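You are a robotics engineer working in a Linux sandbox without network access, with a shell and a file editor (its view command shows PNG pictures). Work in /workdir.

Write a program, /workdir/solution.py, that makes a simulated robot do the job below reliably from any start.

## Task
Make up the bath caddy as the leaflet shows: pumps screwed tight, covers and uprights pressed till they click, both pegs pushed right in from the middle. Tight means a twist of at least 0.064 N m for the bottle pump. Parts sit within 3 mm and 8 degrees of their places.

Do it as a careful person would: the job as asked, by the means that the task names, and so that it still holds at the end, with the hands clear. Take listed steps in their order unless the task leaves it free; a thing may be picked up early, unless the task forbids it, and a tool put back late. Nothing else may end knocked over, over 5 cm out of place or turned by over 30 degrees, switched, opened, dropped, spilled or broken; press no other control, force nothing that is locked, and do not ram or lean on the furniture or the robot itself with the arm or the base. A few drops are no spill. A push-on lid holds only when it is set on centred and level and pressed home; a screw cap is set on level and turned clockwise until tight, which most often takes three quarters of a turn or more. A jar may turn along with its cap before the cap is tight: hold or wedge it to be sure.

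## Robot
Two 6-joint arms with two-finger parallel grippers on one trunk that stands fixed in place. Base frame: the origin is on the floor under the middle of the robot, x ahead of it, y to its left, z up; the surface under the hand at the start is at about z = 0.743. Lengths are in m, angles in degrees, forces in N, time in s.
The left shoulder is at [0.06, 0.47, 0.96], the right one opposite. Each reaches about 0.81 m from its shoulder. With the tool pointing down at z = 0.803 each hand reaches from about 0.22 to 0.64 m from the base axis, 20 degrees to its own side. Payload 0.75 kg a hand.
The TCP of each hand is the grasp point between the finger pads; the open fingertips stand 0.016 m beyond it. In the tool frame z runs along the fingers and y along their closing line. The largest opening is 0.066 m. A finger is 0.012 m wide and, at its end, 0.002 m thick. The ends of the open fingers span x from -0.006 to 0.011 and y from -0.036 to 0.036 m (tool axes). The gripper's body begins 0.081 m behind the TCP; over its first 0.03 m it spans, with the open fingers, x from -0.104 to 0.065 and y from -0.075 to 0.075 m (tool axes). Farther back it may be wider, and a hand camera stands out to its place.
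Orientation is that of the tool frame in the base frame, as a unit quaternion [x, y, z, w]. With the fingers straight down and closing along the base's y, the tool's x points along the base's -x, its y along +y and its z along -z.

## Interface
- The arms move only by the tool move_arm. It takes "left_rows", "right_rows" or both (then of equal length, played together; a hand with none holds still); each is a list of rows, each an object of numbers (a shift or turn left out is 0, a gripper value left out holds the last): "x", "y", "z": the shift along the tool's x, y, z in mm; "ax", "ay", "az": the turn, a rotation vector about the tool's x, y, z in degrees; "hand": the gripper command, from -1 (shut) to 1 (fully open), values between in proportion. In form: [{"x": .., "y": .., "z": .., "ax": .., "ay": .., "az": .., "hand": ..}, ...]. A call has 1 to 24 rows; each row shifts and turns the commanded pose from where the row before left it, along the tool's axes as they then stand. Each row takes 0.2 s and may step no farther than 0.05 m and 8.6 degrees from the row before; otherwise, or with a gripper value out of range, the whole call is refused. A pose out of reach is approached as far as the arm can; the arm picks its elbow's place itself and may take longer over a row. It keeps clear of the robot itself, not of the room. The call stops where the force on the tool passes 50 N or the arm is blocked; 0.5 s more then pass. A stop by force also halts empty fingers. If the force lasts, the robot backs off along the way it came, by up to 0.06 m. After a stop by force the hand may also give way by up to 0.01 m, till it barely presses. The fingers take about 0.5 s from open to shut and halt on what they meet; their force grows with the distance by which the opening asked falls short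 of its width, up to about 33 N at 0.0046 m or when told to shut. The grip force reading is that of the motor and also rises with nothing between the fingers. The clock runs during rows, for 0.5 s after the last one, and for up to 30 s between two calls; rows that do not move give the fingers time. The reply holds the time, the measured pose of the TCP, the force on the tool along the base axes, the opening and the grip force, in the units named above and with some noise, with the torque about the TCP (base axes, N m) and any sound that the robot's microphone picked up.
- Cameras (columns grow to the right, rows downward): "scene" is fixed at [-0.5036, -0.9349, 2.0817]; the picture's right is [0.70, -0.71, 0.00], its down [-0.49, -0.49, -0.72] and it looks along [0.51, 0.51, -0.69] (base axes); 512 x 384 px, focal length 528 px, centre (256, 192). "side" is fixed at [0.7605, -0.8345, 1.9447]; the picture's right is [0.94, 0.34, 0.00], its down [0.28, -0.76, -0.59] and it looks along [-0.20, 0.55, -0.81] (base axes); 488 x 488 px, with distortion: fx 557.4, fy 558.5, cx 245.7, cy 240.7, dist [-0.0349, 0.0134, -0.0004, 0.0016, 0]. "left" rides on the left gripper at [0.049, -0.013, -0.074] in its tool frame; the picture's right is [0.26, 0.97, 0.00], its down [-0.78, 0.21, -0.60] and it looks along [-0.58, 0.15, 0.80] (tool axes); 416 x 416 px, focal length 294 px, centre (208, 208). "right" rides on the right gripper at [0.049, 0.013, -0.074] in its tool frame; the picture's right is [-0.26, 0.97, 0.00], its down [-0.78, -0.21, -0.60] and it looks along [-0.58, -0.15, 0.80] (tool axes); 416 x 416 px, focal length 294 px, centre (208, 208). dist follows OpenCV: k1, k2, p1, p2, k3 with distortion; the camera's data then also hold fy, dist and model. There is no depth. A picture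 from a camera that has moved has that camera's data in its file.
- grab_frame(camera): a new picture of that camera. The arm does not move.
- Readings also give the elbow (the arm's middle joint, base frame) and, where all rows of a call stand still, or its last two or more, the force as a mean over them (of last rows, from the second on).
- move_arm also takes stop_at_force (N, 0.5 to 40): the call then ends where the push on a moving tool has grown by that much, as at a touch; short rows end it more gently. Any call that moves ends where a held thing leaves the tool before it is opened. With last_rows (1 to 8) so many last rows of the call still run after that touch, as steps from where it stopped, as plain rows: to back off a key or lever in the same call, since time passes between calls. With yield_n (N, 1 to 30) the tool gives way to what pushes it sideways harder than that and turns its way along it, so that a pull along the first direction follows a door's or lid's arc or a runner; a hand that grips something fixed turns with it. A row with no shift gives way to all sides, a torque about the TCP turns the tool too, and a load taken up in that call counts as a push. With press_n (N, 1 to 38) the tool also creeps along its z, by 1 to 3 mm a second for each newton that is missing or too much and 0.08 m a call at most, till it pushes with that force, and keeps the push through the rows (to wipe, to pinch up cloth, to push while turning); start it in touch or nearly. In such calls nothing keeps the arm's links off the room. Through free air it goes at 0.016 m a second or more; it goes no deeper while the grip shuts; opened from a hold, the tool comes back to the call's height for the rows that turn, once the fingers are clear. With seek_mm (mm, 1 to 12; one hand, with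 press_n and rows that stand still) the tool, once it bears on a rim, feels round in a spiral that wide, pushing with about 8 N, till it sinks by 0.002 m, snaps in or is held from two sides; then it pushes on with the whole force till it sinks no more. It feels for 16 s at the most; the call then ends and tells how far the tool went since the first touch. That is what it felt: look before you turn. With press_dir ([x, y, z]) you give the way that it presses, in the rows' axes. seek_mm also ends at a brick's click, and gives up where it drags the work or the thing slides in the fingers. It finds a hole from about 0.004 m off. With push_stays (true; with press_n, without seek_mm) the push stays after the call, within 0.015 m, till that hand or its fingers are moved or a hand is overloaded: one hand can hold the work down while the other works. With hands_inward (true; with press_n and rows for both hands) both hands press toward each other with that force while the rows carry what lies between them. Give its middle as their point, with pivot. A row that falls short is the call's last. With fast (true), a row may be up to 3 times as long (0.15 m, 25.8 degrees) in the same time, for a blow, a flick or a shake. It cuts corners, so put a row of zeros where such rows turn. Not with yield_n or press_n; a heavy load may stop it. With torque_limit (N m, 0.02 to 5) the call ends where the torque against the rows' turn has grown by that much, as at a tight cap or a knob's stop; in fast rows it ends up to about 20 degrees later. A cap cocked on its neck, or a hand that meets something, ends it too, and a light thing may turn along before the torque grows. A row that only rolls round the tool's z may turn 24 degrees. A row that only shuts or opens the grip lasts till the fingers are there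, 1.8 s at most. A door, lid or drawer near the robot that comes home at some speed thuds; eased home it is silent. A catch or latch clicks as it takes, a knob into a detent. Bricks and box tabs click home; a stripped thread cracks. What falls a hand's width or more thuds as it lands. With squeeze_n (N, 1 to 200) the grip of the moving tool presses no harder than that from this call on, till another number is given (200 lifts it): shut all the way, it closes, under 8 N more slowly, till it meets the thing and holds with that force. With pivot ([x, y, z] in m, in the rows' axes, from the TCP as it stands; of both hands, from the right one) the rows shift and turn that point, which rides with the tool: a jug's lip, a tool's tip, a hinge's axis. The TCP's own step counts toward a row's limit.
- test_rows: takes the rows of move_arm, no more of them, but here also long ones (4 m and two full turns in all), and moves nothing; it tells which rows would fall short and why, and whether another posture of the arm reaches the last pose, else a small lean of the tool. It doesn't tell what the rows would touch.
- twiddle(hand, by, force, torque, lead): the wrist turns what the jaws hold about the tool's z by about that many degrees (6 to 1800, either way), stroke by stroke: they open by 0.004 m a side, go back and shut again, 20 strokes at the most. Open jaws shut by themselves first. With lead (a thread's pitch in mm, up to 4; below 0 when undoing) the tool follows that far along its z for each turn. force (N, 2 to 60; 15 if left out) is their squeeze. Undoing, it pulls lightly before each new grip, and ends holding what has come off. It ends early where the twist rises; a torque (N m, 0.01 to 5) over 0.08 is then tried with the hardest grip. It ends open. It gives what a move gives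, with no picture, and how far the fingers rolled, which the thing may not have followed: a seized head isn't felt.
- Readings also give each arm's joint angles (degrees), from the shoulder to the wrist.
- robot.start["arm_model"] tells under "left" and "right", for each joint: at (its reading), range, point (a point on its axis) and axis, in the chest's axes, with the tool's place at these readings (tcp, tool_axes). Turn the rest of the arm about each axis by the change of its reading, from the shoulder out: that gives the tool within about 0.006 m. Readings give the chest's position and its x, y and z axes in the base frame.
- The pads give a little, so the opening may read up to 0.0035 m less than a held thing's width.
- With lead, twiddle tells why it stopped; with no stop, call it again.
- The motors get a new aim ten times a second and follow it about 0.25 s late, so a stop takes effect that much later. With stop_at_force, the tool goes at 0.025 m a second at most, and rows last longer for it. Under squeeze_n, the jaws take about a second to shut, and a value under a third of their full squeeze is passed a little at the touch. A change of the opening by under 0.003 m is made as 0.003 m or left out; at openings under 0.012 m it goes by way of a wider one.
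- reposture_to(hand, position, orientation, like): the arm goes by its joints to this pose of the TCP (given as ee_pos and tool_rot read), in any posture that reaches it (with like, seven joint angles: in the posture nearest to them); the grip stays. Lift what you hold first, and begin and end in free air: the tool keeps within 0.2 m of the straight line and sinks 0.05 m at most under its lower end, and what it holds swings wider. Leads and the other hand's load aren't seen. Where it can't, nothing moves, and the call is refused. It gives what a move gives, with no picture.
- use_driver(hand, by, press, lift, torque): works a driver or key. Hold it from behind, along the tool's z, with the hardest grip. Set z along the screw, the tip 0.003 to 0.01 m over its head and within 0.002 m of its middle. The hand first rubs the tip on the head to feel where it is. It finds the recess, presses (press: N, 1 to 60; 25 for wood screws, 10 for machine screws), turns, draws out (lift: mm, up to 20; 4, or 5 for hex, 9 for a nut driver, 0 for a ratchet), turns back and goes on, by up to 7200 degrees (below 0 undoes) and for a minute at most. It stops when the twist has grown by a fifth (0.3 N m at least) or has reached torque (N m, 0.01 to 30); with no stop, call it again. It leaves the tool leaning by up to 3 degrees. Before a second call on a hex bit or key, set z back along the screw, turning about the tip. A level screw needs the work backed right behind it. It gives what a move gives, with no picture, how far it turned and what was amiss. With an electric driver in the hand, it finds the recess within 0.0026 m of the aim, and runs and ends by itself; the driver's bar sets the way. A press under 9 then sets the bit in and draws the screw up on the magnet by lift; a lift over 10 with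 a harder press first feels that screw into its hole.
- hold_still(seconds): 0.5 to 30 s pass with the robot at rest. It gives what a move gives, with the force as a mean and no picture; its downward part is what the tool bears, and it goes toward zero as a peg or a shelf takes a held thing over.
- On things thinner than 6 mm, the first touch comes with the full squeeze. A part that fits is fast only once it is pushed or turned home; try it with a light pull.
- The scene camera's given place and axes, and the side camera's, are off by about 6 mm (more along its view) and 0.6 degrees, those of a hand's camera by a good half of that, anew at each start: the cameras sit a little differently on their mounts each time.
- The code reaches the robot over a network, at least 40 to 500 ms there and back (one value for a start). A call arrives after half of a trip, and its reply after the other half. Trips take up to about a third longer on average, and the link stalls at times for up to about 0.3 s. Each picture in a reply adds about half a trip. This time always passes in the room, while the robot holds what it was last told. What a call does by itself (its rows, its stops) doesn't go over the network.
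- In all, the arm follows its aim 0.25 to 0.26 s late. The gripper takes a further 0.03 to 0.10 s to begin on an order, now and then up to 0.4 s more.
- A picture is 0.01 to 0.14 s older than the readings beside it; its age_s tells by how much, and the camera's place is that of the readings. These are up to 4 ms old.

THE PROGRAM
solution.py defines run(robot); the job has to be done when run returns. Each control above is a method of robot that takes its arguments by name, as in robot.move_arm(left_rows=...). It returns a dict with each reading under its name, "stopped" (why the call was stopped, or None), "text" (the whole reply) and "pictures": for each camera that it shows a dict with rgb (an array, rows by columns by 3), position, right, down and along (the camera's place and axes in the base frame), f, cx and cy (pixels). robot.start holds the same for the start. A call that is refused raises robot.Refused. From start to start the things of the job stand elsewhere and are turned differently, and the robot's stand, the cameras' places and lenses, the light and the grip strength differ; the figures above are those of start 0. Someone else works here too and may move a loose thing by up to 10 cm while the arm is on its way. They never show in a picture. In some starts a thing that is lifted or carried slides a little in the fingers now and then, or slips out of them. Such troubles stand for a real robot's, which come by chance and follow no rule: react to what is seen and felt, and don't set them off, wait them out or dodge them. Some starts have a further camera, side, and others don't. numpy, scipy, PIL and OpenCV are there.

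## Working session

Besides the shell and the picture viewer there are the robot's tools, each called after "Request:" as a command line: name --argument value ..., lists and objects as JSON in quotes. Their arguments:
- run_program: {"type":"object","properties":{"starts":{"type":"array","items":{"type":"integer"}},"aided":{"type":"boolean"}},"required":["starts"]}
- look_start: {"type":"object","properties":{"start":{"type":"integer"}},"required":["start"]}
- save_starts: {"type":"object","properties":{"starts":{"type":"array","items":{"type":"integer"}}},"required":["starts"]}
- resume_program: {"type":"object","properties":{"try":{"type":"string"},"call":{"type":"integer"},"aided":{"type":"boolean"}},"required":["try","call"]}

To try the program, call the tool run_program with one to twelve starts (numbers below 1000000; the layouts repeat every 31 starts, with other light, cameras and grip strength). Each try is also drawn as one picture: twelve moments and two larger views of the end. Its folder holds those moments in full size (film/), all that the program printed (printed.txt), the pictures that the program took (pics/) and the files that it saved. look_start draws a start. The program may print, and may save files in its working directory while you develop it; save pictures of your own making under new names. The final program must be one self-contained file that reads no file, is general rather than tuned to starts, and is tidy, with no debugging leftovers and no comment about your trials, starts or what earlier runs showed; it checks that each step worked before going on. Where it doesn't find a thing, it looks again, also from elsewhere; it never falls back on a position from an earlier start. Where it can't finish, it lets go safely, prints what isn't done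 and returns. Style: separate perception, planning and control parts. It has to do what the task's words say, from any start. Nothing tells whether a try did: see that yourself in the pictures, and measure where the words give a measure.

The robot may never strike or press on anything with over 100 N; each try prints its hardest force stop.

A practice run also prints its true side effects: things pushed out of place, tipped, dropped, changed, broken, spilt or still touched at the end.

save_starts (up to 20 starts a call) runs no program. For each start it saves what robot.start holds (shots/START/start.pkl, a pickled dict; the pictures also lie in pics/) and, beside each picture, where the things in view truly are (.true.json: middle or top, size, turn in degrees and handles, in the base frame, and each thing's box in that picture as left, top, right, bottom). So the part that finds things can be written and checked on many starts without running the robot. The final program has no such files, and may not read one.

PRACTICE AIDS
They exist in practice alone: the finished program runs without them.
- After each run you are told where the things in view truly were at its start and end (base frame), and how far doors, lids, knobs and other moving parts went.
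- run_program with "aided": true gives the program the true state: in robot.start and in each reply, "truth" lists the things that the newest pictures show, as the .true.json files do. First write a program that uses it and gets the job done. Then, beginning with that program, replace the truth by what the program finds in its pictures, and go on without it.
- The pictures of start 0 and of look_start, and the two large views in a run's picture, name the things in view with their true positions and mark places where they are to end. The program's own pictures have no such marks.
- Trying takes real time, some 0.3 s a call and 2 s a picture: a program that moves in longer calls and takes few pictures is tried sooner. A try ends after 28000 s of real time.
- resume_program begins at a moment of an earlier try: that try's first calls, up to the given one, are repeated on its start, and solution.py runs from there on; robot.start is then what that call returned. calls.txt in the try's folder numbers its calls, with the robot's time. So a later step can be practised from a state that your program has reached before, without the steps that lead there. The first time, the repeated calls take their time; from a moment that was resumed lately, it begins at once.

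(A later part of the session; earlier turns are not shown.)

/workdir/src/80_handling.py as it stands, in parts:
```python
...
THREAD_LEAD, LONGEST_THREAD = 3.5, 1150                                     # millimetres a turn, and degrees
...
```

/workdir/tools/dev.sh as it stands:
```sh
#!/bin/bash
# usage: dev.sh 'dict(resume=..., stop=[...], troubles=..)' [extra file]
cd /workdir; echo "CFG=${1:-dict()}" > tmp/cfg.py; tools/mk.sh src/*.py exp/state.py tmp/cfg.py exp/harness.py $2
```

```bash
cd /workdir && cp -r src tmp/src_ctx13 && tools/ed <<'E'
rep('80_', '''THREAD_LEAD, LONGEST_THREAD = 3.5, 1150                                     # millimetres a turn, and degrees
''','''THREAD_LEAD, SHORTEST_THREAD, LONGEST_THREAD = 3.5, 550, 1150               # millimetres a turn, and degrees
''',
'''class Handler(Workplace):''','''def sign_of_tightness(stroke, firmly, turned):
    """How surely a stroke that was resisted shows a pump to be tight; resistance late in it may be mere rubbing."""
    return 1 + firmly if stroke < 15 else 0.4 * (firmly and turned > SHORTEST_THREAD)


class Handler(Workplace):''',
'''            stalled = snug and stroke < 15                      # resistance that comes later may be mere rubbing
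            stalls = stalls * (stroke < 45) + stalled * (1 + firmly)
            tight = stalls > 1 or turned > LONGEST_THREAD       # beyond that, the hardest grip slips on the collar
''','''            signs = signs * (stroke < 45) + snug * sign_of_tightness(stroke, firmly, turned)
            tight = signs > 1 or turned > LONGEST_THREAD        # beyond that, the hardest grip slips on the collar
''','turned, snug, stalls = 0.0, False, 0','turned, snug, signs = 0.0, False, 0')
E
tools/dev.sh 'dict(troubles=25)'; cat src/*.py | grep -o -E "^(def|class) \w+|^[A-Z_]+ =" | sort | uniq -d; cat exp/wayround.py; cat src/44_detect.py
```

```text
exec(open('/workdir/exp/dev.py').read())
old=better_way_round
def better_way_round(thing,views,others):
    s=thing.score; r=old(thing,views,others)
    if thing.kind.name=='upright':
        t=Thing(thing.kind, about(thing.middle, turn("z", 180)) @ thing.pose, thing.rest); print('  first pass',(thing.middle/MM).round(),'%.2f vs %.2f'%(s,confirm(t,views,others)))
    return r
for r in sys.argv[1:]:
    w,views=survey_of(r)
    for t in w.named('upright'):
        u=Thing(t.kind, about(t.middle, turn("z", 180)) @ t.pose, t.rest); print(r,'stored',(t.middle/MM).round(),'%.2f vs %.2f'%(confirm(t,views,w.others(t)),confirm(u,views,w.others(t))))
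    n=len(w.extra['views'][0])
    for h in HANDS: w.calibration[h]=Calibration(h,w.calibration[h].given_mount)
    for v in views: v.locate(w.calibration[v.hand])
    calibrate_on_base(w,views[n:]); w.take_stock(views)
    print(' '.join(f'{t.kind.name[:3]}{t.score*100:.0f}' for t in w.things))
    ups=w.named('upright'); sheet([overlay(v,w.things,1) for t in ups for v in best_views(t,views,4)],4)
# ======================================================================================================
# Perception: finding things
# ======================================================================================================

WORK_AREA = np.array([[0.18, -0.72], [0.92, 0.72]])
CELL = 2.5 * MM
LEVELS = np.array([5, 12, 21, 33, 46, 58, 74, 92])
SURE = 0.48     # a thing that the pictures bear out less well than this is looked at again from close by


class ColourGrid:
    """For cells on levels over the table, how many views show each colour there."""

    def __init__(self, views, table, known, area=WORK_AREA):
        self.views, self.table, self.corner = views, table, area[0]
        self.screens = [carry(thing.pose, corners) for thing in known for corners in thing.shape.solids]
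        self.size = tuple(int(n) for n in (area[1] - area[0]) / CELL)
        self._counts = {}

    def counts(self, height):
        if height not in self._counts:
            counts = np.zeros((len(LABELS), self.size[0] * self.size[1]), np.uint8)
            for view in self.views:
                flat = flatten(view, view.labels, self.corner, self.size, CELL, self.table + height, cv2.INTER_NEAREST)
                self._blank_hidden(flat, view.eye, self.table + height)
                cells = np.flatnonzero(flat)
                counts[flat.flat[cells], cells] += 1
            self._counts[height] = counts.reshape(len(LABELS), *self.size[::-1])
        return self._counts[height]

    def _blank_hidden(self, flat, eye, z):
        for corners in self.screens:
            if corners[:, 2].max() > z:
                stretch = (eye[2] - z) / np.maximum(eye[2] - np.maximum(corners[:, 2:], z), 0.04)
                shadow = (eye[:2] + (corners[:, :2] - eye[:2]) * stretch - self.corner) / CELL
                cv2.fillConvexPoly(flat, cv2.convexHull(shadow.round().astype(np.int32)), 0)

    def share(self, colours, height):
        counts = self.counts(height)
        matching = counts[[LABELS.index(colour) for colour in colours]].sum(0, dtype=np.float32)
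        return matching / (counts.sum(0, dtype=np.float32) + 0.7)

    def filled(self, colours, height):
        """How likely each cell lies inside something of these colours: no view sees the mat through it."""
        return self.share(colours, height) * np.clip(1 - 2.5 * self.share(["mat"], height), 0, 1)


def find_mat(grid):
    """The mat, as a tall block that has everything on the table inside it."""
    mask = cv2.morphologyEx(np.uint8(grid.share(["mat"], 0.0) > 0.6), cv2.MORPH_OPEN, np.ones((7, 7)))
    patches, _ = ndimage.label(cv2.dilate(mask, np.ones((9, 9))))
    patches *= mask
    sizes = np.bincount(patches.ravel())
    cells = np.argwhere((sizes[patches] > sizes[1:].max() / 4) & (patches > 0))[:, ::-1]
    centre, size, yaw = cv2.minAreaRect(np.float32(cells * CELL + grid.corner))
    return solid("mat", block(*np.array(size) / MM, 2000), pose=shift(*centre, grid.table) @ turn("z", yaw))


def find_leaflet(grid):
    """The leaflet on its stand: its white foot meets the mat along a line, and no mat shows behind that."""
    mat = grid.share(["mat"], 9 * MM)
    paper = 2 * grid.share(["white"], 9 * MM) - grid.share(TINTS, 9 * MM)
    paper[:, :int((0.55 - grid.corner[0]) / CELL)] = 0
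    cells = (np.stack(np.meshgrid(np.arange(101), np.arange(221), 0), -1)[:, :, 0] - [50, 110, 0]) * CELL
    best, leaflet = 0.35, []
    for yaw, width in itertools.product(range(-18, 19), np.arange(0.37, 0.475, 0.01)):
        back, along, _ = np.moveaxis(carry(turn("z", -yaw), cells), -1, 0)
        behind = (back > 0) & (back < 0.11) & (np.abs(along) < width / 2)
        foot = np.where(behind, 1, -1) * (np.abs(back) < 0.02) * (np.abs(along) < 0.26)
        scores = sum(cv2.matchTemplate(layer, np.float32(pattern / np.abs(pattern).sum()), cv2.TM_CCORR)
                     for layer, pattern in ((paper, foot), (-mat, behind)))
        _, score, _, corner = cv2.minMaxLoc(scores)
        if score > best:
            best, pose = score, shift(*(np.add(corner, (50, 110)) * CELL + grid.corner), grid.table) @ turn("z", yaw)
            board = np.vstack([block((front, 200), width / MM + 15, (z, z + 1)) for front, z in ((-3, 0), (165, 329))])
            leaflet = [(board, pose)]
    find_leaflet.best = best #DEV
    return [solid("leaflet", board, pose=pose) for board, pose in leaflet]


def resting_pose(kind, rest, scale):
    """The pose of a thing that rests with its middle over the origin."""
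    corners = carry(rest.attitude, kind.shape.corners)
    return shift(*-corners.mean(0)[:2], rest.lift * MM * scale - corners[:, 2].min()) @ rest.attitude


@functools.cache
def stencil(kind, rest, scale):
    """Points inside and just around a resting thing on a few levels, with weights that sum to zero."""
    to_thing = inverse(resting_pose(kind, rest, scale))
    rng = np.random.default_rng(0)
    corners = carry(inverse(to_thing), kind.shape.corners)
    spots = rng.uniform(corners.min(0)[:2] - 0.012, corners.max(0)[:2] + 0.012, (4000, 2))
    heights = [h * MM * scale for h in LEVELS if h > rest.hidden and h * MM * scale < corners[:, 2].max()]
    gaps = np.array([kind.shape.distance(carry(to_thing, np.c_[spots, np.full(len(spots), h)])) for h in heights])
    beside = np.minimum.accumulate(gaps[::-1])[::-1]
    used = np.unique(np.linspace(0, len(heights) - 1, 3).round().astype(int))
    rows = []
    for sign, zone in ((1, gaps[used] < 0), (-1, (beside[used] > 0.002) & (beside[used] < 0.01))):
        level, spot = rng.permutation(np.argwhere(zone))[:90].T
        rows.append(np.c_[spots[spot], level, np.full(len(spot), sign / len(spot))])
    return [heights[i] for i in used], np.vstack(rows)


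def propose(world, grid, kind, rest, floor, taken, count):
    """The likeliest places of a thing that rests in a given way, by its colours in the grid."""
    heights, points = stencil(kind, rest, world.scale)
    filled = np.array([grid.filled(kind.colours, floor + height) for height in heights])
    for layer, height in zip(filled, heights):
        j, i = np.nonzero(layer > 0.1)
        cells = np.c_[np.c_[i, j] * CELL + grid.corner, np.full(len(i), grid.table + floor + height)]
        at_hand = (world.mat.distance(cells) < 0) & (reach_to(cells) < 0.83)
        layer[j, i] *= at_hand & (distance_to(taken, cells, 0.002) > 0.001)
    stride = 2 if kind.shape.radius > 0.08 else 1
    seeds = np.argwhere(cv2.blur(filled.max(0), (5, 5))[::stride, ::stride] > 0.25) * stride
    if not len(seeds):
        return []
    pad = int(np.linalg.norm(points[:, :2], axis=1).max() / CELL) + 2
    filled = np.pad(filled, ((0, 0), (pad, pad), (pad, pad)))
    strides = np.array(filled.strides) // filled.itemsize
    yaws = np.linspace(0, rest.period, max(1, round(rest.period * pad / 200)), endpoint=False)
    scores = np.zeros((len(yaws), len(seeds)), np.float32)
    for row, yaw in zip(scores, yaws):
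        spots = (points[:, :2] @ turn("z", yaw)[:2, :2].T / CELL).round()
        offsets = np.c_[points[:, 2], spots[:, ::-1] + pad].astype(int) @ strides
        row[:] = filled.ravel()[(seeds @ strides[1:])[:, None] + offsets] @ points[:, 3].astype(np.float32)
    proposals = []
    while len(proposals) < count and scores.max() > 0.12:
        y, s = np.unravel_index(scores.argmax(), scores.shape)
        place = shift(*seeds[s, ::-1] * CELL + grid.corner, grid.table + floor) @ turn("z", yaws[y])
        proposals.append((scores[y, s], Thing(kind, place @ resting_pose(kind, rest, world.scale), rest)))
        alike = np.abs(wrap(yaws - yaws[y], rest.period or 360)) < 20
        apart = np.linalg.norm(seeds - seeds[s], axis=1) * CELL
        scores[np.ix_(alike, apart < max(0.012, 0.15 * pad * CELL))] = 0
        scores[:, apart < 0.06] *= 0.88
    return proposals


def racked(world, kind):
    """The things of a kind that the racks' slots could hold, whichever way round the racks are."""
    return [Thing(kind, rack.pose @ shift(x * MM * world.scale) @ resting_pose(kind, rest, world.scale), rest)
            for rack in world.fixtures
            for x in {x * s for name, x in SLOTS.get(rack.kind.name, ()) for s in (-1, 1) if name == kind.name}
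            for rest in kind.rests if rest.hidden]


def distance_to(things, points, limit):
    """Each point's distance from the nearest of the things, or the limit if that is less."""
    flat = points.reshape(-1, 3)
    gaps, columns = np.full(len(flat), float(limit)), np.ascontiguousarray(flat.T)
    least, most = columns.min(1, initial=np.inf), columns.max(1, initial=-np.inf)
    for thing in things:
        corners = thing.corners
        low, high = corners.min(0) - limit, corners.max(0) + limit
        if np.all((low < most) & (high > least)):
            near = np.flatnonzero(columns[2] < high[2])
            for axis in (1, 0):
                values = columns[axis, near]
                near = near[(values > low[axis]) & (values < high[axis])]
            for chunk in np.split(near, np.arange(5000, len(near), 5000)) if len(near) else ():
                gaps[chunk] = np.minimum(gaps[chunk], thing.distance(flat[chunk]))
    return gaps.reshape(points.shape[:-1])


def colour_support(thing, views, others):
    """The shares of a thing's pictured body that show its own colours, and that show the mat."""
    core = carry(thing.pose, thing.shape.core)
    labels = np.concatenate([sample(view.labels, view.project(core), cv2.INTER_NEAREST)
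                             * unhidden(core, view.eye, others) for view in views])
    shares = np.bincount(labels, minlength=len(LABELS)) / max(np.count_nonzero(labels), 1)
    return sum(shares[LABELS.index(colour)] for colour in thing.kind.colours), shares[LABELS.index("mat")]


def confirm(thing, views, others):
    """Fit a thing to the views, and score from 0 to 1 how well they bear it out."""
    views = best_views(thing, views, 7)
    thing.score = 0.0
    if not views:
        return 0.0
    spread = leeway() if thing.rest.firm else leeway(10, 1, 4)
    before, edges = 0.25, fit_things([thing], views, others, spread, (7, 4, 2))
    while edges > before + 0.03:
        before, edges = edges, fit_things([thing], views, others, spread, (4, 3, 2))
    if edges > 0.4:
        edges = fit_lengthwise(thing, views, others, spread)
    own, mat = colour_support(thing, views, others)
    thing.score = edges * min(1.0, 0.3 + own / 0.6) * max(0.0, 1 - mat)
    return thing.score


def propped(thing, views, others):
    """The thing in whichever tilted pose near its own the views bear out best, as if propped on something."""
    thing = Thing(thing.kind, thing.pose, replace(thing.rest, firm=False))
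    for _ in range(2):
        track([thing], best_views(thing, views, 4), others, leeway(8, 8, 15, 15), leeway(6, 8, 20, 8), 0.6)
    confirm(thing, views, others)
    return thing


def marks(thing):
    """Patches, with outward normals, that tell a thing's ends apart: a cover's mouth, an upright's hole, print."""
    x, y, z = thing.shape.corners.max(0)
    if thing.kind.name == "cover":
        return [(np.vstack([circle(0.52 * x * ring, 0, 6 * ring) for ring in (1, 2, 3)]), -UP)]
    if thing.kind.name == "upright":
        strip = np.array([(0.73 * x, u * y, v * z) for u in (-0.1, 0.1) for v in np.linspace(0.86, 0.94, 8)])
        return [(strip * [s, 1, 1], np.array([s, 0, 0])) for s in (-1, 1)]
    band = np.array([(u * x, y, v * z) for u in np.linspace(-0.7, 0.7, 10) for v in (0.62, 0.74, 0.86)])
    return [(band * [1, s, 1], np.array([0, s, 0])) for s in (-1, 1) if thing.kind.name.endswith("soap")]


def streakiness(thing, views, others):
    """How uneven the shades are where a thing should have its marks."""
    spreads, weights = [0.108], [1.0]
    for (patch, normal), view in itertools.product(marks(thing), views):
        points, outward = carry(thing.pose, patch), thing.pose[:3, :3] @ normal
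        sight = view.eye - points.mean(0)
        if unit(sight) @ outward > 0.25 and view.room_at(points).min() > 1 and unhidden(points, view.eye, others).all():
            spreads.append(log_colour(sample(view.image, view.project(points)))[:, 2].std())
            weights.append((sight @ outward / (sight @ sight)) ** 2)
    return np.average(spreads, weights=weights)


def end_for_end(thing):
    """The pose of a thing turned over within its own outline."""
    return thing.pose @ about(thing.shape.middle, turn("x", 180))


def better_way_round(thing, views, others):
    """The thing, turned end for end if the views bear that out better."""
    turned = thing
    if thing.rest.period == 360:
        turned = replace(thing, pose=about(thing.middle, turn("z", 180)) @ thing.pose)
        confirm(turned, views, others)
    elif marks(thing) and thing.pose[2, 2] < 0.9:
        turned = replace(thing, pose=end_for_end(thing))
    best = max(thing, turned, key=lambda either: either.score + min(streakiness(either, views, others), 0.3))
    thing.pose, thing.score = best.pose, best.score
    return thing


def overlaps(thing, others):
    return np.mean(distance_to(others, carry(thing.pose, thing.shape.core), 0.0) < -MM) > 0.3


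def sunk_into(thing, base):
    """Whether a thing reaches deeper into the base than the pockets go."""
    corners = carry(inverse(base.pose), thing.corners)
    within = np.all(np.abs(corners[:, :2]) < base.shape.corners.max(0)[:2] - 5 * MM, axis=1)
    return np.any(within & (corners[:, 2] < 3 * MM))


def could_rest(world, thing, others):
    """Whether the table or some other thing bears a thing, and the base leaves it room."""
    skin = carry(thing.pose, thing.shape.skin)
    bearers = [other for other in others if other.kind.name in KINDS]
    gaps = np.minimum(skin[:, 2] - world.table, distance_to(bearers, skin, 0.01))
    return gaps.min() < 8 * MM and not sunk_into(thing, world.base)


def likeliest(things, rivals, least_score):
    """Those of the things, best first, that the views bear out and that leave each other and the rivals room."""
    found = []
    for thing in sorted(things, key=lambda thing: -thing.score):
        if thing.score > least_score and not overlaps(thing, rivals + found):
            found.append(thing)
    return found


def detect(world, grid, kind, count, others, floors, hints):
    """Up to count things of a kind in the grid's views, apart from the others; the hints are tried first."""
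    proposals = [proposal for floor in floors for rest in kind.rests
                 for proposal in propose(world, grid, kind, rest, floor, others, 20 + 5 * count)]
    proposals = hints + racked(world, kind) + [thing for _, thing in sorted(proposals, key=lambda pair: -pair[0])]
    rivals = [other for other in others
              if other is not world.base and kind.name not in dict(SLOTS.get(other.kind.name, ()))]
    tried, batch = [], 4 + 5 * count
    for first in range(0, min(len(proposals), 25 + 15 * count), batch):
        tried += [thing for thing in proposals[first:first + batch]
                  if confirm(thing, grid.views, others) and could_rest(world, thing, others)]
        if len(likeliest(tried, rivals, 0.6)) >= count:
            break
    sure = likeliest(tried, rivals, SURE)
    if len(sure) < count and len(floors) > 1:
        seeds = [thing for thing in tried if thing.score > 0.1 and not overlaps(thing, rivals + sure)][:4]
        seeds += [replace(hint, pose=shift(z=0.02) @ hint.pose) for hint in hints if hint.score > 0.1]
        tried += [thing for thing in (propped(seed, grid.views, others) for seed in seeds)
                  if thing.score > SURE and could_rest(world, thing, others)]
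    found = likeliest(tried, rivals, 0.3)[:count]
    world.runner_up = max([t.score for t in tried if not overlaps(t, found)], default=0) #DEV
    return [better_way_round(thing, grid.views, others) for thing in found]
```

```bash
cd /workdir && export OMP_NUM_THREADS=1 && cat exp/redet.py && ls runs | tail -30 | tr '\n' ' ' && (timeout 280 python exp/wayround.py 050_start62 2>&1 | tail -12 | cut -c1-200)
```

```text
# redo the detection on stored surveys; writes runs/<run>/world.pkl anew when asked with +
exec(open('/workdir/exp/dev.py').read())
for r in sys.argv[1:]:
    save=r.endswith('+'); r=r.rstrip('+'); w,views=survey_of(r); old=w.things; w.things=[w.base]; w.doubts=[]; t0=time.time()
    w.take_stock(views)
    moved=[t.kind.name for t in w.things if min([np.linalg.norm(o.middle-t.middle) for o in old if o.kind.name==t.kind.name],default=1)>(.012 if t.kind.name=='leaflet' else .004)]
    print(r,' '.join(f'{t.kind.name[:3]}{t.score*100:.0f}' for t in w.things if t.score<.66),'lack',[k for k in KINDS if w.lacking(KINDS[k])],'moved',moved,'%.0fs'%(time.time()-t0))
    if save: world_to(w,f'/workdir/runs/{r}/world.pkl',**{k:w.extra[k] for k in ('views',) if k in w.extra})
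043_start64 043_start80 043_start99 044_start111 044_start130 044_start141 044_start46 044_start65 044_start85 045_start141 046_start161 046_start35 046_start38 046_start45 046_start52 046_start95 047_start112 047_start53 047_start56 047_start59 047_start70 047_start91 048_start59 049_start59 050_start62 050_start63 050_start67 050_start71 050_start72 050_start73 050_start62 stored [ 559. -176.  751.] 0.73 vs 0.61
050_start62 stored [ 705. -257.  751.] 0.65 vs 0.71
  first pass [ 560. -176.  750.] 0.73 vs 0.62
  first pass [ 715. -256.  750.] 0.66 vs 0.49
bas95 lea0 pum92 tok93 han89 yel80 gre72 pin82 blu58 bla60 ora84 upr73 upr71 tok70 peg77 peg74 cov90 cov92 cov93 cov72 pum85 pum84 pum83 pum82
```

```bash
cd /workdir && cat src/48_world.py
```

```text
# ======================================================================================================
# Perception: what is known of the scene
# ======================================================================================================

class World:
    """The table, the things on it, the kit's size and the arms' errors."""

    def __init__(self, start):
        self.calibration = {
            hand: Calibration(hand, inverse(read_tool(hand, start)) @ read_camera(start["pictures"][hand]))
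            for hand in HANDS}
        self.table, self.scale = 0.743, 1.0
        self.base = self.mat = None
        self.things, self.colours = [], {}
        self.doubts = []                # spots round which the scene may have changed
        self.alarms = []                # spots at which a thing was not made out from just above it
        self.failures = Counter()       # by kind, hand and grasp
        self.pushes = defaultdict(list)     # the strokes that things of each kind have been given
        self.vain_drags = 0             # how often the fingertips have slid over a thing that they were to drag
        self.rng = np.random.default_rng(0)

    @property
    def fixtures(self):
        return [thing for thing in self.things if not thing.kind.pinches]

    @property
    def caddy(self):
        return [self.base] + [thing for thing in self.things if thing.place]

    @property
    def loose(self):
        return self.others(*self.fixtures, *self.caddy)

    def topples(self, thing):
        """Whether a thing is an upright that stands on the bare table, where the least touch knocks it over."""
        return (thing.kind.name == "upright" and not thing.place and abs(thing.pose[2, 2]) > 0.9
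                and distance_to(self.fixtures, thing.pose[:3, 3] + 0.01 * UP, 1.0) > 0)

    def named(self, name):
        return [thing for thing in self.things if thing.kind.name == name]

    def others(self, *things):
        return [thing for thing in self.things if thing not in things]

    def lacking(self, kind):
        return COUNT.get(kind.name, 1) - len(self.named(kind.name))

    def spares(self, place):
        return [thing for thing in self.loose if thing.kind.name == place.part]

    def occupant(self, place):
        return next((thing for thing in self.things if thing.place is place), None)

    def hosts(self, place):
        """The parts of the caddy, other than the base, that a place lies on."""
        return [thing for thing in self.caddy[1:] if thing.kind.name.endswith(place.host)
                and (place.part == "handle" or np.allclose(thing.place.position[:2], place.position[:2], atol=10))]

    def seat(self, place):
        """The pose of a part that is home in its place, given how its hosts truly stand."""
        pose, hosts = self.base.pose @ place.seat(self.scale), self.hosts(place)
        if not hosts:
            return pose
        near_top = 0.92 * hosts[0].shape.corners[:, 2].max() * UP
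        drawn = np.array([carry(self.base.pose @ host.place.seat(self.scale), near_top) for host in hosts])
        true = np.array([carry(host.pose, near_top) for host in hosts])
        spin = turn("z", heading(true[-1] - true[0]) - heading(drawn[-1] - drawn[0]))
        return shift(*(true - drawn).mean(0)[:2]) @ pose @ spin

    def parts_before(self, thing):
        """The parts, in their seats, that the leaflet puts in before a thing."""
        places = itertools.takewhile(lambda place: place.part != thing.kind.name, itertools.chain(*LEAFLET))
        return [Thing(KINDS[place.part], self.seat(place)) for place in places]

    def landing(self, place):
        return self.seat(place) @ shift(-place.short * MM * self.scale, 0, place.proud * MM * self.scale)

    def nearest_seat(self, place, pose, slack):
        """Of the poses that are short of a place's seat by up to the slack, the one nearest to a given pose."""
        seat = self.seat(place)
        offset = (inverse(seat) @ pose)[:3, 3]
        play = np.array([2, 2, 0]) * MM * (place.host == "bottle" and offset[2] < 2 * MM)   # the bottle's in its pocket
        return seat @ shift(*np.clip(offset, np.minimum(slack, 0) - play, np.maximum(slack, 0) + play))

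    def rescale(self, rise, factor):
        self.table += rise
        self.scale *= factor
        for kind in KINDS.values():
            kind.shape.resize(factor)
        for thing in self.things:
            thing.pose = shift(z=rise) @ thing.pose

    def ground(self, pitch):
        """Points all over the table, as far as it is known."""
        points = np.array([(x, y, self.table)
                           for x in np.arange(0.24, 0.86, pitch) for y in np.arange(-0.66, 0.67, pitch)])
        return points[self.mat.distance(points) < 0] if self.mat else points

    @contextlib.contextmanager
    def supposing(self, added=(), gone=()):
        """For a while, have some things added to the scene and others gone."""
        things, self.things = self.things, [*self.others(*gone), *added]
        try:
            yield
        finally:
            self.things = things

    def lose(self, thing):
        self.doubts.append(thing.middle)
        if thing is not self.base:
            self.things.remove(thing)

    def doubt_once(self, spot):
        """Put a thing's spot in doubt, unless it has been found just there again after an earlier doubt."""
        if all(np.linalg.norm(spot - alarm) > 2 * MM for alarm in self.alarms):
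            self.alarms.append(spot)
            self.doubts.append(spot)

    def take_stock(self, views):
        """Calibrate the arms on the views of the whole table, and find everything in them."""
        refine_calibration(self, views)
        for hand in HANDS:
            self.colours[hand] = reference_colours([view for view in views if view.hand == hand], self.table)
        for view in views:
            view.label(*self.colours[view.hand])
        grid = ColourGrid(views, self.table, self.things)
        self.mat = find_mat(grid)
        self.things += find_leaflet(grid)
        self.find_lacking(views)
        refine_calibration(self, views)
        for thing in self.others(*self.named("leaflet")):
            if confirm(thing, views, self.others(thing)) < SURE:
                self.doubts.append(thing.middle)

    def find_lacking(self, views, area=WORK_AREA, floors=(0.0,), doubted=()):
        """Look in the views for whatever belongs to the kit and has no known place."""
        grid = ColourGrid(views, self.table, self.things, area)
        for kind in filter(self.lacking, KINDS.values()):
            hints = [thing for thing in doubted if thing.kind is kind]
            self.things += detect(self, grid, kind, self.lacking(kind), self.things, floors, hints)
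            if kind.name in ("handle", "upright"):
                grid = ColourGrid(views, self.table, self.things, area)

    def update(self, views, covered):
        """Bring up to date the part of the table whose points the views cover."""
        def within(thing, margin):
            return np.linalg.norm((covered - thing.middle)[:, :2], axis=1).min() < margin

        if within(self.base, 0.08) and not self.refit_caddy(best_views(self.base, views, 5)):
            self.find_caddy(views)
        seen = [thing for thing in self.loose if within(thing, 0.03)]
        for thing in seen:
            if confirm(thing, views, self.others(thing)) and thing.rest.period == 360:
                better_way_round(thing, views, self.others(thing))
        doubted = [thing for thing in seen if thing.score < 0.55]
        self.things = self.others(*doubted)
        area = np.array([covered.min(0) - 0.15, covered.max(0) + 0.15])[:, :2]
        decks = [thing for thing in self.caddy if thing.kind.name in ("base", "handle")]
        self.find_lacking(views, area, [0.0] + [deck.corners[:, 2].max() - self.table for deck in decks], doubted)

    def refit_caddy(self, views):
        """Fit the base and all that sits in it, as one body, to the views; returns whether they bear that out."""
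        caddy, pose = self.caddy, self.base.pose
        level = shift(*pose[:2, 3], self.table) @ turn("z", heading(pose[:, 0]))
        move_together(caddy, level @ inverse(pose))
        self.base.score = track(caddy, views, self.others(*caddy), leeway(3, 1, 0.2, 1.5), leeway(8, spin=3), 0.58)
        if self.base.score < 0.44:
            move_together(caddy, level @ inverse(self.base.pose))
        return self.base.score >= 0.44

    def follow_turn(self, views, pump):
        """Find how far the caddy has turned along with a pump that was screwed tight."""
        caddy, turns = self.caddy, np.outer(np.radians(np.arange(0, -50, -3)), [0, 0, 0, 0, 0, 1])
        best_fit(caddy, views, self.others(*caddy), leeway(3, 1, 0.2, 1.5), shift(*pump.middle), turns, 0.08, 0.58)

    def align(self, view):
        """Move a view's camera by the little that makes it agree with the caddy."""
        caddy, before = self.caddy, self.base.pose
        fit_things(caddy, [view], self.others(*caddy), leeway(0.7, 0.7, 0.1, 0.2), (3, 2))
        back = before @ inverse(self.base.pose)
        move_together(caddy, back)
        view.place(back @ view.camera)

    def shows(self, views, place):
        """Whether the views take in enough of the caddy round a place."""
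        spot = self.seat(place)[:2, 3]
        found = find_edges(views, self.caddy, self.things, 2)
        self.shown = sum(np.sum(np.linalg.norm(edges.linearised()[0][:, :2] - spot, axis=1) < 0.07) for edges in found) #DEV
        return sum(np.sum(np.linalg.norm(edges.linearised()[0][:, :2] - spot, axis=1) < 0.07) for edges in found) > 60

    def refit_seated(self, thing, views):
        """Fit a seated part, with what is fastened on top of it, within the play that its seat leaves."""
        stack = [thing] + [part for part in self.caddy[1:]
                           if part.place.host == "bottle" and thing in self.hosts(part.place)]
        play = leeway(0.3, tilt=1, spin=1) if thing.kind.name == "upright" else leeway(1, spin=2)
        fit_things(stack, views, self.others(*stack), play, (7, 4, 2), thing.pose)

    def find_caddy(self, views):
        """Look for the caddy anew by its outline on the mat."""
        base, caddy, others = self.base, self.caddy, self.others(*self.caddy)
        kind = replace(base.kind, colours=tuple({colour for thing in caddy for colour in thing.kind.colours}))
        proposals = propose(self, ColourGrid(views, self.table, others), kind, kind.rests[0], 0.0, others, 10)
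        start, trials = base.pose, [(0.4, base.pose)]
        for _, proposal in proposals:
            pose = max(proposal.pose @ turn("z", [0, 180]), key=lambda pose: pose[:, 0] @ start[:, 0])
            move_together(caddy, pose @ inverse(base.pose))
            support = fit_things(caddy, best_views(base, views, 5), others, leeway(), (12, 9, 7, 5, 3, 2))
            way = np.linalg.norm((base.pose - start)[:2, 3])
            trials.append((support - 2 * max(way - 0.11, 0), base.pose))        # a long way is unlikely
        move_together(caddy, max(trials, key=lambda trial: trial[0])[1] @ inverse(base.pose))

    def note_changes(self, view):
        """Put in doubt the places of loose things where a view shows the bare mat."""
        for thing in self.loose:
            if np.mean(view.room_at(carry(thing.pose, thing.shape.core)) > 1) > 0.7:
                others = self.others(thing)
                if (colour_support(thing, [view], others)[1] > 0.6
                        and edge_support(find_edges([view], [thing], others, 3)) < 0.2):
                    self.doubts.append(thing.middle)
```

```bash
cd /workdir && export OMP_NUM_THREADS=1 && (timeout 560 python exp/redet.py 050_start63 050_start67 050_start71 050_start72 050_start73 047_start53 047_start56 047_start59 > tmp/r1.txt 2>&1 &  timeout 560 python exp/redet.py 046_start161 046_start35 046_start38 046_start45 046_start52 046_start95 047_start70 047_start91 > tmp/r2.txt 2>&1; wait); cat tmp/r1.txt tmp/r2.txt | cut -c1-200
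```

```text
050_start63 lea0 blu61 cov59 lack [] moved [] 22s
050_start67 lea0 gre65 blu63 lack [] moved [] 19s
050_start71 lea0 cov65 lack [] moved [] 21s
050_start72 lea0 lack [] moved [] 21s
050_start73 lea0 blu64 cov65 lack [] moved [] 20s
047_start53 lea0 cov50 lack [] moved [] 23s
047_start56 lea0 tok37 lack ['yellow bottle'] moved [] 22s
047_start59 lea0 bla65 lack ['yellow bottle'] moved [] 25s
046_start161 lea0 blu66 lack [] moved [] 23s
046_start35 lea0 lack [] moved [] 20s
046_start38 lea0 cov50 lack [] moved [] 23s
046_start45 lea0 lack [] moved [] 22s
046_start52 lea0 lack [] moved [] 23s
046_start95 lea0 blu66 tok42 lack [] moved ['token'] 19s
047_start70 lea0 blu50 cov55 lack [] moved [] 24s
047_start91 lea0 lack [] moved [] 23s
```

```bash
cd /workdir && head -8 runs/047_start56/log.txt | cut -c1-260; head -8 runs/047_start59/log.txt | cut -c1-260; head -5 runs/046_start95/log.txt | cut -c1-260; cat src/70_hands.py
```

```text
112 194s ===== survey cpu 56 real 295
112 194s bas95 lea0 pum92 tok96 han89 gre74 pin85 blu74 bla74 ora89 upr88 upr82 tok37 peg79 peg79 cov87 cov87 cov83 cov81 pum87 pum87 pum85 pum84 k 1.05 lack ['yellow bottle']
128 249s MOVE base left 9 via cost 0.06 0.27 at [438.9 97.2 754.3] tilt 0.00 q [-44 49 70 0 61 -136]
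132 262s sight base 0.95 [0.7 0.1]
135 267s down [-0.4 1 -0 0.2 0.2 0.1] op 65.9 66.0
136 269s shut [-0.1 0.8 -0.1 0.2 0.1 0] op 48.5 48.8
137 270s lift [-2.2 1.8 15.8 0.5 0.6 -0]
140 273s load 0.90 [-0.1 0.2 -0.6 0 0.3 0] op 48.5
114 206s ===== survey cpu 57 real 297
114 206s bas92 lea0 pum93 tok95 han88 gre72 pin77 blu67 bla62 ora83 upr83 upr83 tok68 peg81 peg77 cov93 cov95 cov82 cov80 pum87 pum85 pum84 pum84 k 1.03 lack ['yellow bottle']
114 206s MOVE orange soap left 0 final cost 0.07 1.25 at [319.3 5.6 777.4] tilt 0.00 q [-61 47 67 -0 66 -48]
118 246s sight orange soap 0.93 [1 0]
121 251s down [-0.3 0.1 0 0 0.1 -0.1] op 53.0 52.9
122 253s shut [-0.7 0.7 -2 0.1 0.2 -0] op 28.3 28.9
123 255s lift [0.9 -0.1 20.9 0.2 -0.1 0.1]
126 258s load 0.82 [-1 0.1 -0.2 0.3 -0.6 -0.2] op 28.3
113 217s ===== survey cpu 56 real 303
113 217s bas98 lea0 pum90 tok89 han90 yel75 gre71 pin77 blu64 bla71 ora89 upr85 upr84 tok46 peg83 peg77 cov94 cov93 cov86 cov89 pum85 pum81 pum79 pum78 k 1.05 lack []
130 281s MOVE cover left 13 final cost 0.47 1.96 at [347.1 80.9 759] tilt 0.00 q [-55 43 82 0 55 37]
133 296s sight cover 0.90 [1 0.1]
137 302s down [1.5 -0.6 1 -0.1 -0.3 0.1] op 48.9 49.1
# ======================================================================================================
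# Control: both arms among the things
# ======================================================================================================

PARKED = {hand: posture(hand, shift(0.29, 0.49 * SIDE[hand], 1.07) @ TOOL_DOWN) for hand in HANDS}
UNEXPLORED = solid("unexplored", block((230, 1000), 1600, (0, 935)))
LEAFLET_ZONE = solid("leaflet zone", np.vstack([block((590, 1200), 800, (0, 740)), block((830, 1200), 800, (0, 1340))]))


class Workplace:
    """The two arms and the world: moving about and looking."""

    def __init__(self, robot, world):
        self.world = world
        self.arms = {hand: Arm(robot, hand, world.calibration[hand]) for hand in HANDS}
        self.working = None

    def obstacles(self, arm):
        world = self.world
        unknown = [UNEXPLORED] * bool(world.mat is None or world.doubts) + [LEAFLET_ZONE] * (not world.named("leaflet"))
        other = self.arms[OTHER[arm.hand]]
        return world.others(arm.load) + unknown + [TRUNK, room_for_arm(other.hand, other.posture)]

    def travel(self, arm, goal, opening=None):
        if not opening and np.abs(arm.posture - goal).max() < 3:
            return
        points = gripper_points(max(opening, arm.opening)) if opening else arm.outline()
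        route = plan_route(self.world, arm.hand, arm.posture, goal, points, self.obstacles(arm))
        if route is None:
            raise Trouble(f"the {arm.hand} arm has no clear way")
        arm.follow(route[1:], opening=opening)

    def back_out(self, arm):
        """Lift the tool straight up until it is clear of everything."""
        tools = shift(z=np.arange(0, 0.13, 0.01)) @ arm.tool
        postures = posture(arm.hand, tools)
        count = max(1, int(np.cumprod(joint_margin(postures) > -5).sum()))
        gaps = distance_to(self.world.others(arm.load), carry(tools[:count], arm.outline()), 0.012).min(1)
        if gaps.argmax():
            arm.glide(tools[gaps.argmax()], free=False)

    def park(self, arm):
        self.travel(arm, PARKED[arm.hand])

    def take_turn(self, hand):
        """The arm of that hand, with the other one out of its way."""
        self.park(self.arms[OTHER[hand]])
        if self.working != hand:
            self.working = hand
            self.arms[hand].anchor()
        return self.arms[hand]

    def look(self, arm):
        view = arm.look()
        return view.label(*self.world.colours[arm.hand]) if self.world.colours else view

    def tour(self, arm, postures):
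        """Views from those of the postures that the arm can get to, and get away from again."""
        views, points = [], gripper_points(FULL_OPENING)
        for q in postures:
            if all(plan_route(self.world, arm.hand, q, end, points, self.obstacles(arm)) is not None
                   for end in (arm.posture, PARKED[arm.hand])):
                self.travel(arm, q, FULL_OPENING)
                views.append(self.look(arm))
        if not views:
            raise Trouble("there is no place to look from")
        return views

    def look_round(self, arm, targets, count, distances, variety=0.0):
        """Views from above of some points on the table."""
        world = self.world
        postures = lookouts(world, arm.hand, targets, distances, 25, self.obstacles(arm))
        chosen = plan_views(world, arm.hand, postures, targets, world.fixtures, count, arm.posture, variety)
        return self.tour(arm, chosen)

    def look_at(self, arm, thing, place, count):
        """Views from several sides of a thing, and of the caddy round its place."""
        world = self.world
        own = carry(thing.pose, thing.shape.points)
        near = np.vstack([carry(part.pose, part.shape.points) for part in world.caddy])
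        near = near[np.argsort(Thing(thing.kind, world.seat(place)).distance(near))[:300]]
        targets = np.vstack([world.rng.choice(own, 40), world.rng.choice(near, 20)])
        postures = lookouts(world, arm.hand, targets, (0.15, 0.32), 10, self.obstacles(arm))[:250]
        return self.tour(arm, plan_views(world, arm.hand, postures, targets, world.things, count, arm.posture, 0.0))

    def look_over_half(self, hand, count):
        ground = self.world.ground(0.04) + 0.03 * UP
        return self.look_round(self.take_turn(hand), ground[ground[:, 1] * SIDE[hand] > 0], count, (0.24, 0.42), 0.1)

    def survey(self):
        """Look over the table, calibrate both arms on the base, and find the kit."""
        world = self.world
        views, close_ups, sightings = [], [], []
        for hand in HANDS:
            views += self.look_over_half(hand, 13)
            sightings += [sight_base(view, world.table) for view in views[len(sightings):]]
            support, base = max(sightings, key=lambda sighting: sighting[0])
            targets = carry(base.pose if support > 0.5 else shift(0.48, 0, world.table), rim(0, 0, 0.2, 0.12, 0.028))
            close_ups += self.look_round(self.arms[hand], targets, 11, (0.26, 0.4), 1.0)
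        self.views = views, close_ups #DEV
        if not calibrate_on_base(world, close_ups):
            raise Trouble("the base is not to be seen")
        world.take_stock(views + close_ups)

    def clear_doubts(self):
        """Look closely wherever the scene may have changed."""
        world = self.world
        while world.doubts:
            spot, ground = world.doubts[0], world.ground(0.03) + 0.03 * UP
            near = ground[np.argsort(np.linalg.norm(ground - spot, axis=1))[:55]]
            world.update(self.look_round(self.take_turn(nearer_hand(spot)), near, 7, (0.22, 0.36)), near)
            world.doubts = [other for other in world.doubts if np.linalg.norm(other - spot) > 0.05]

    def search(self):
        """Look over the whole table again."""
        dev("TROUBLE", "search") #DEV
        views = [view for hand in HANDS for view in self.look_over_half(hand, 14)]
        self.world.update(views, self.world.ground(0.03))
        self.world.doubts += [thing.middle for thing in self.world.loose if thing.score < SURE]
```

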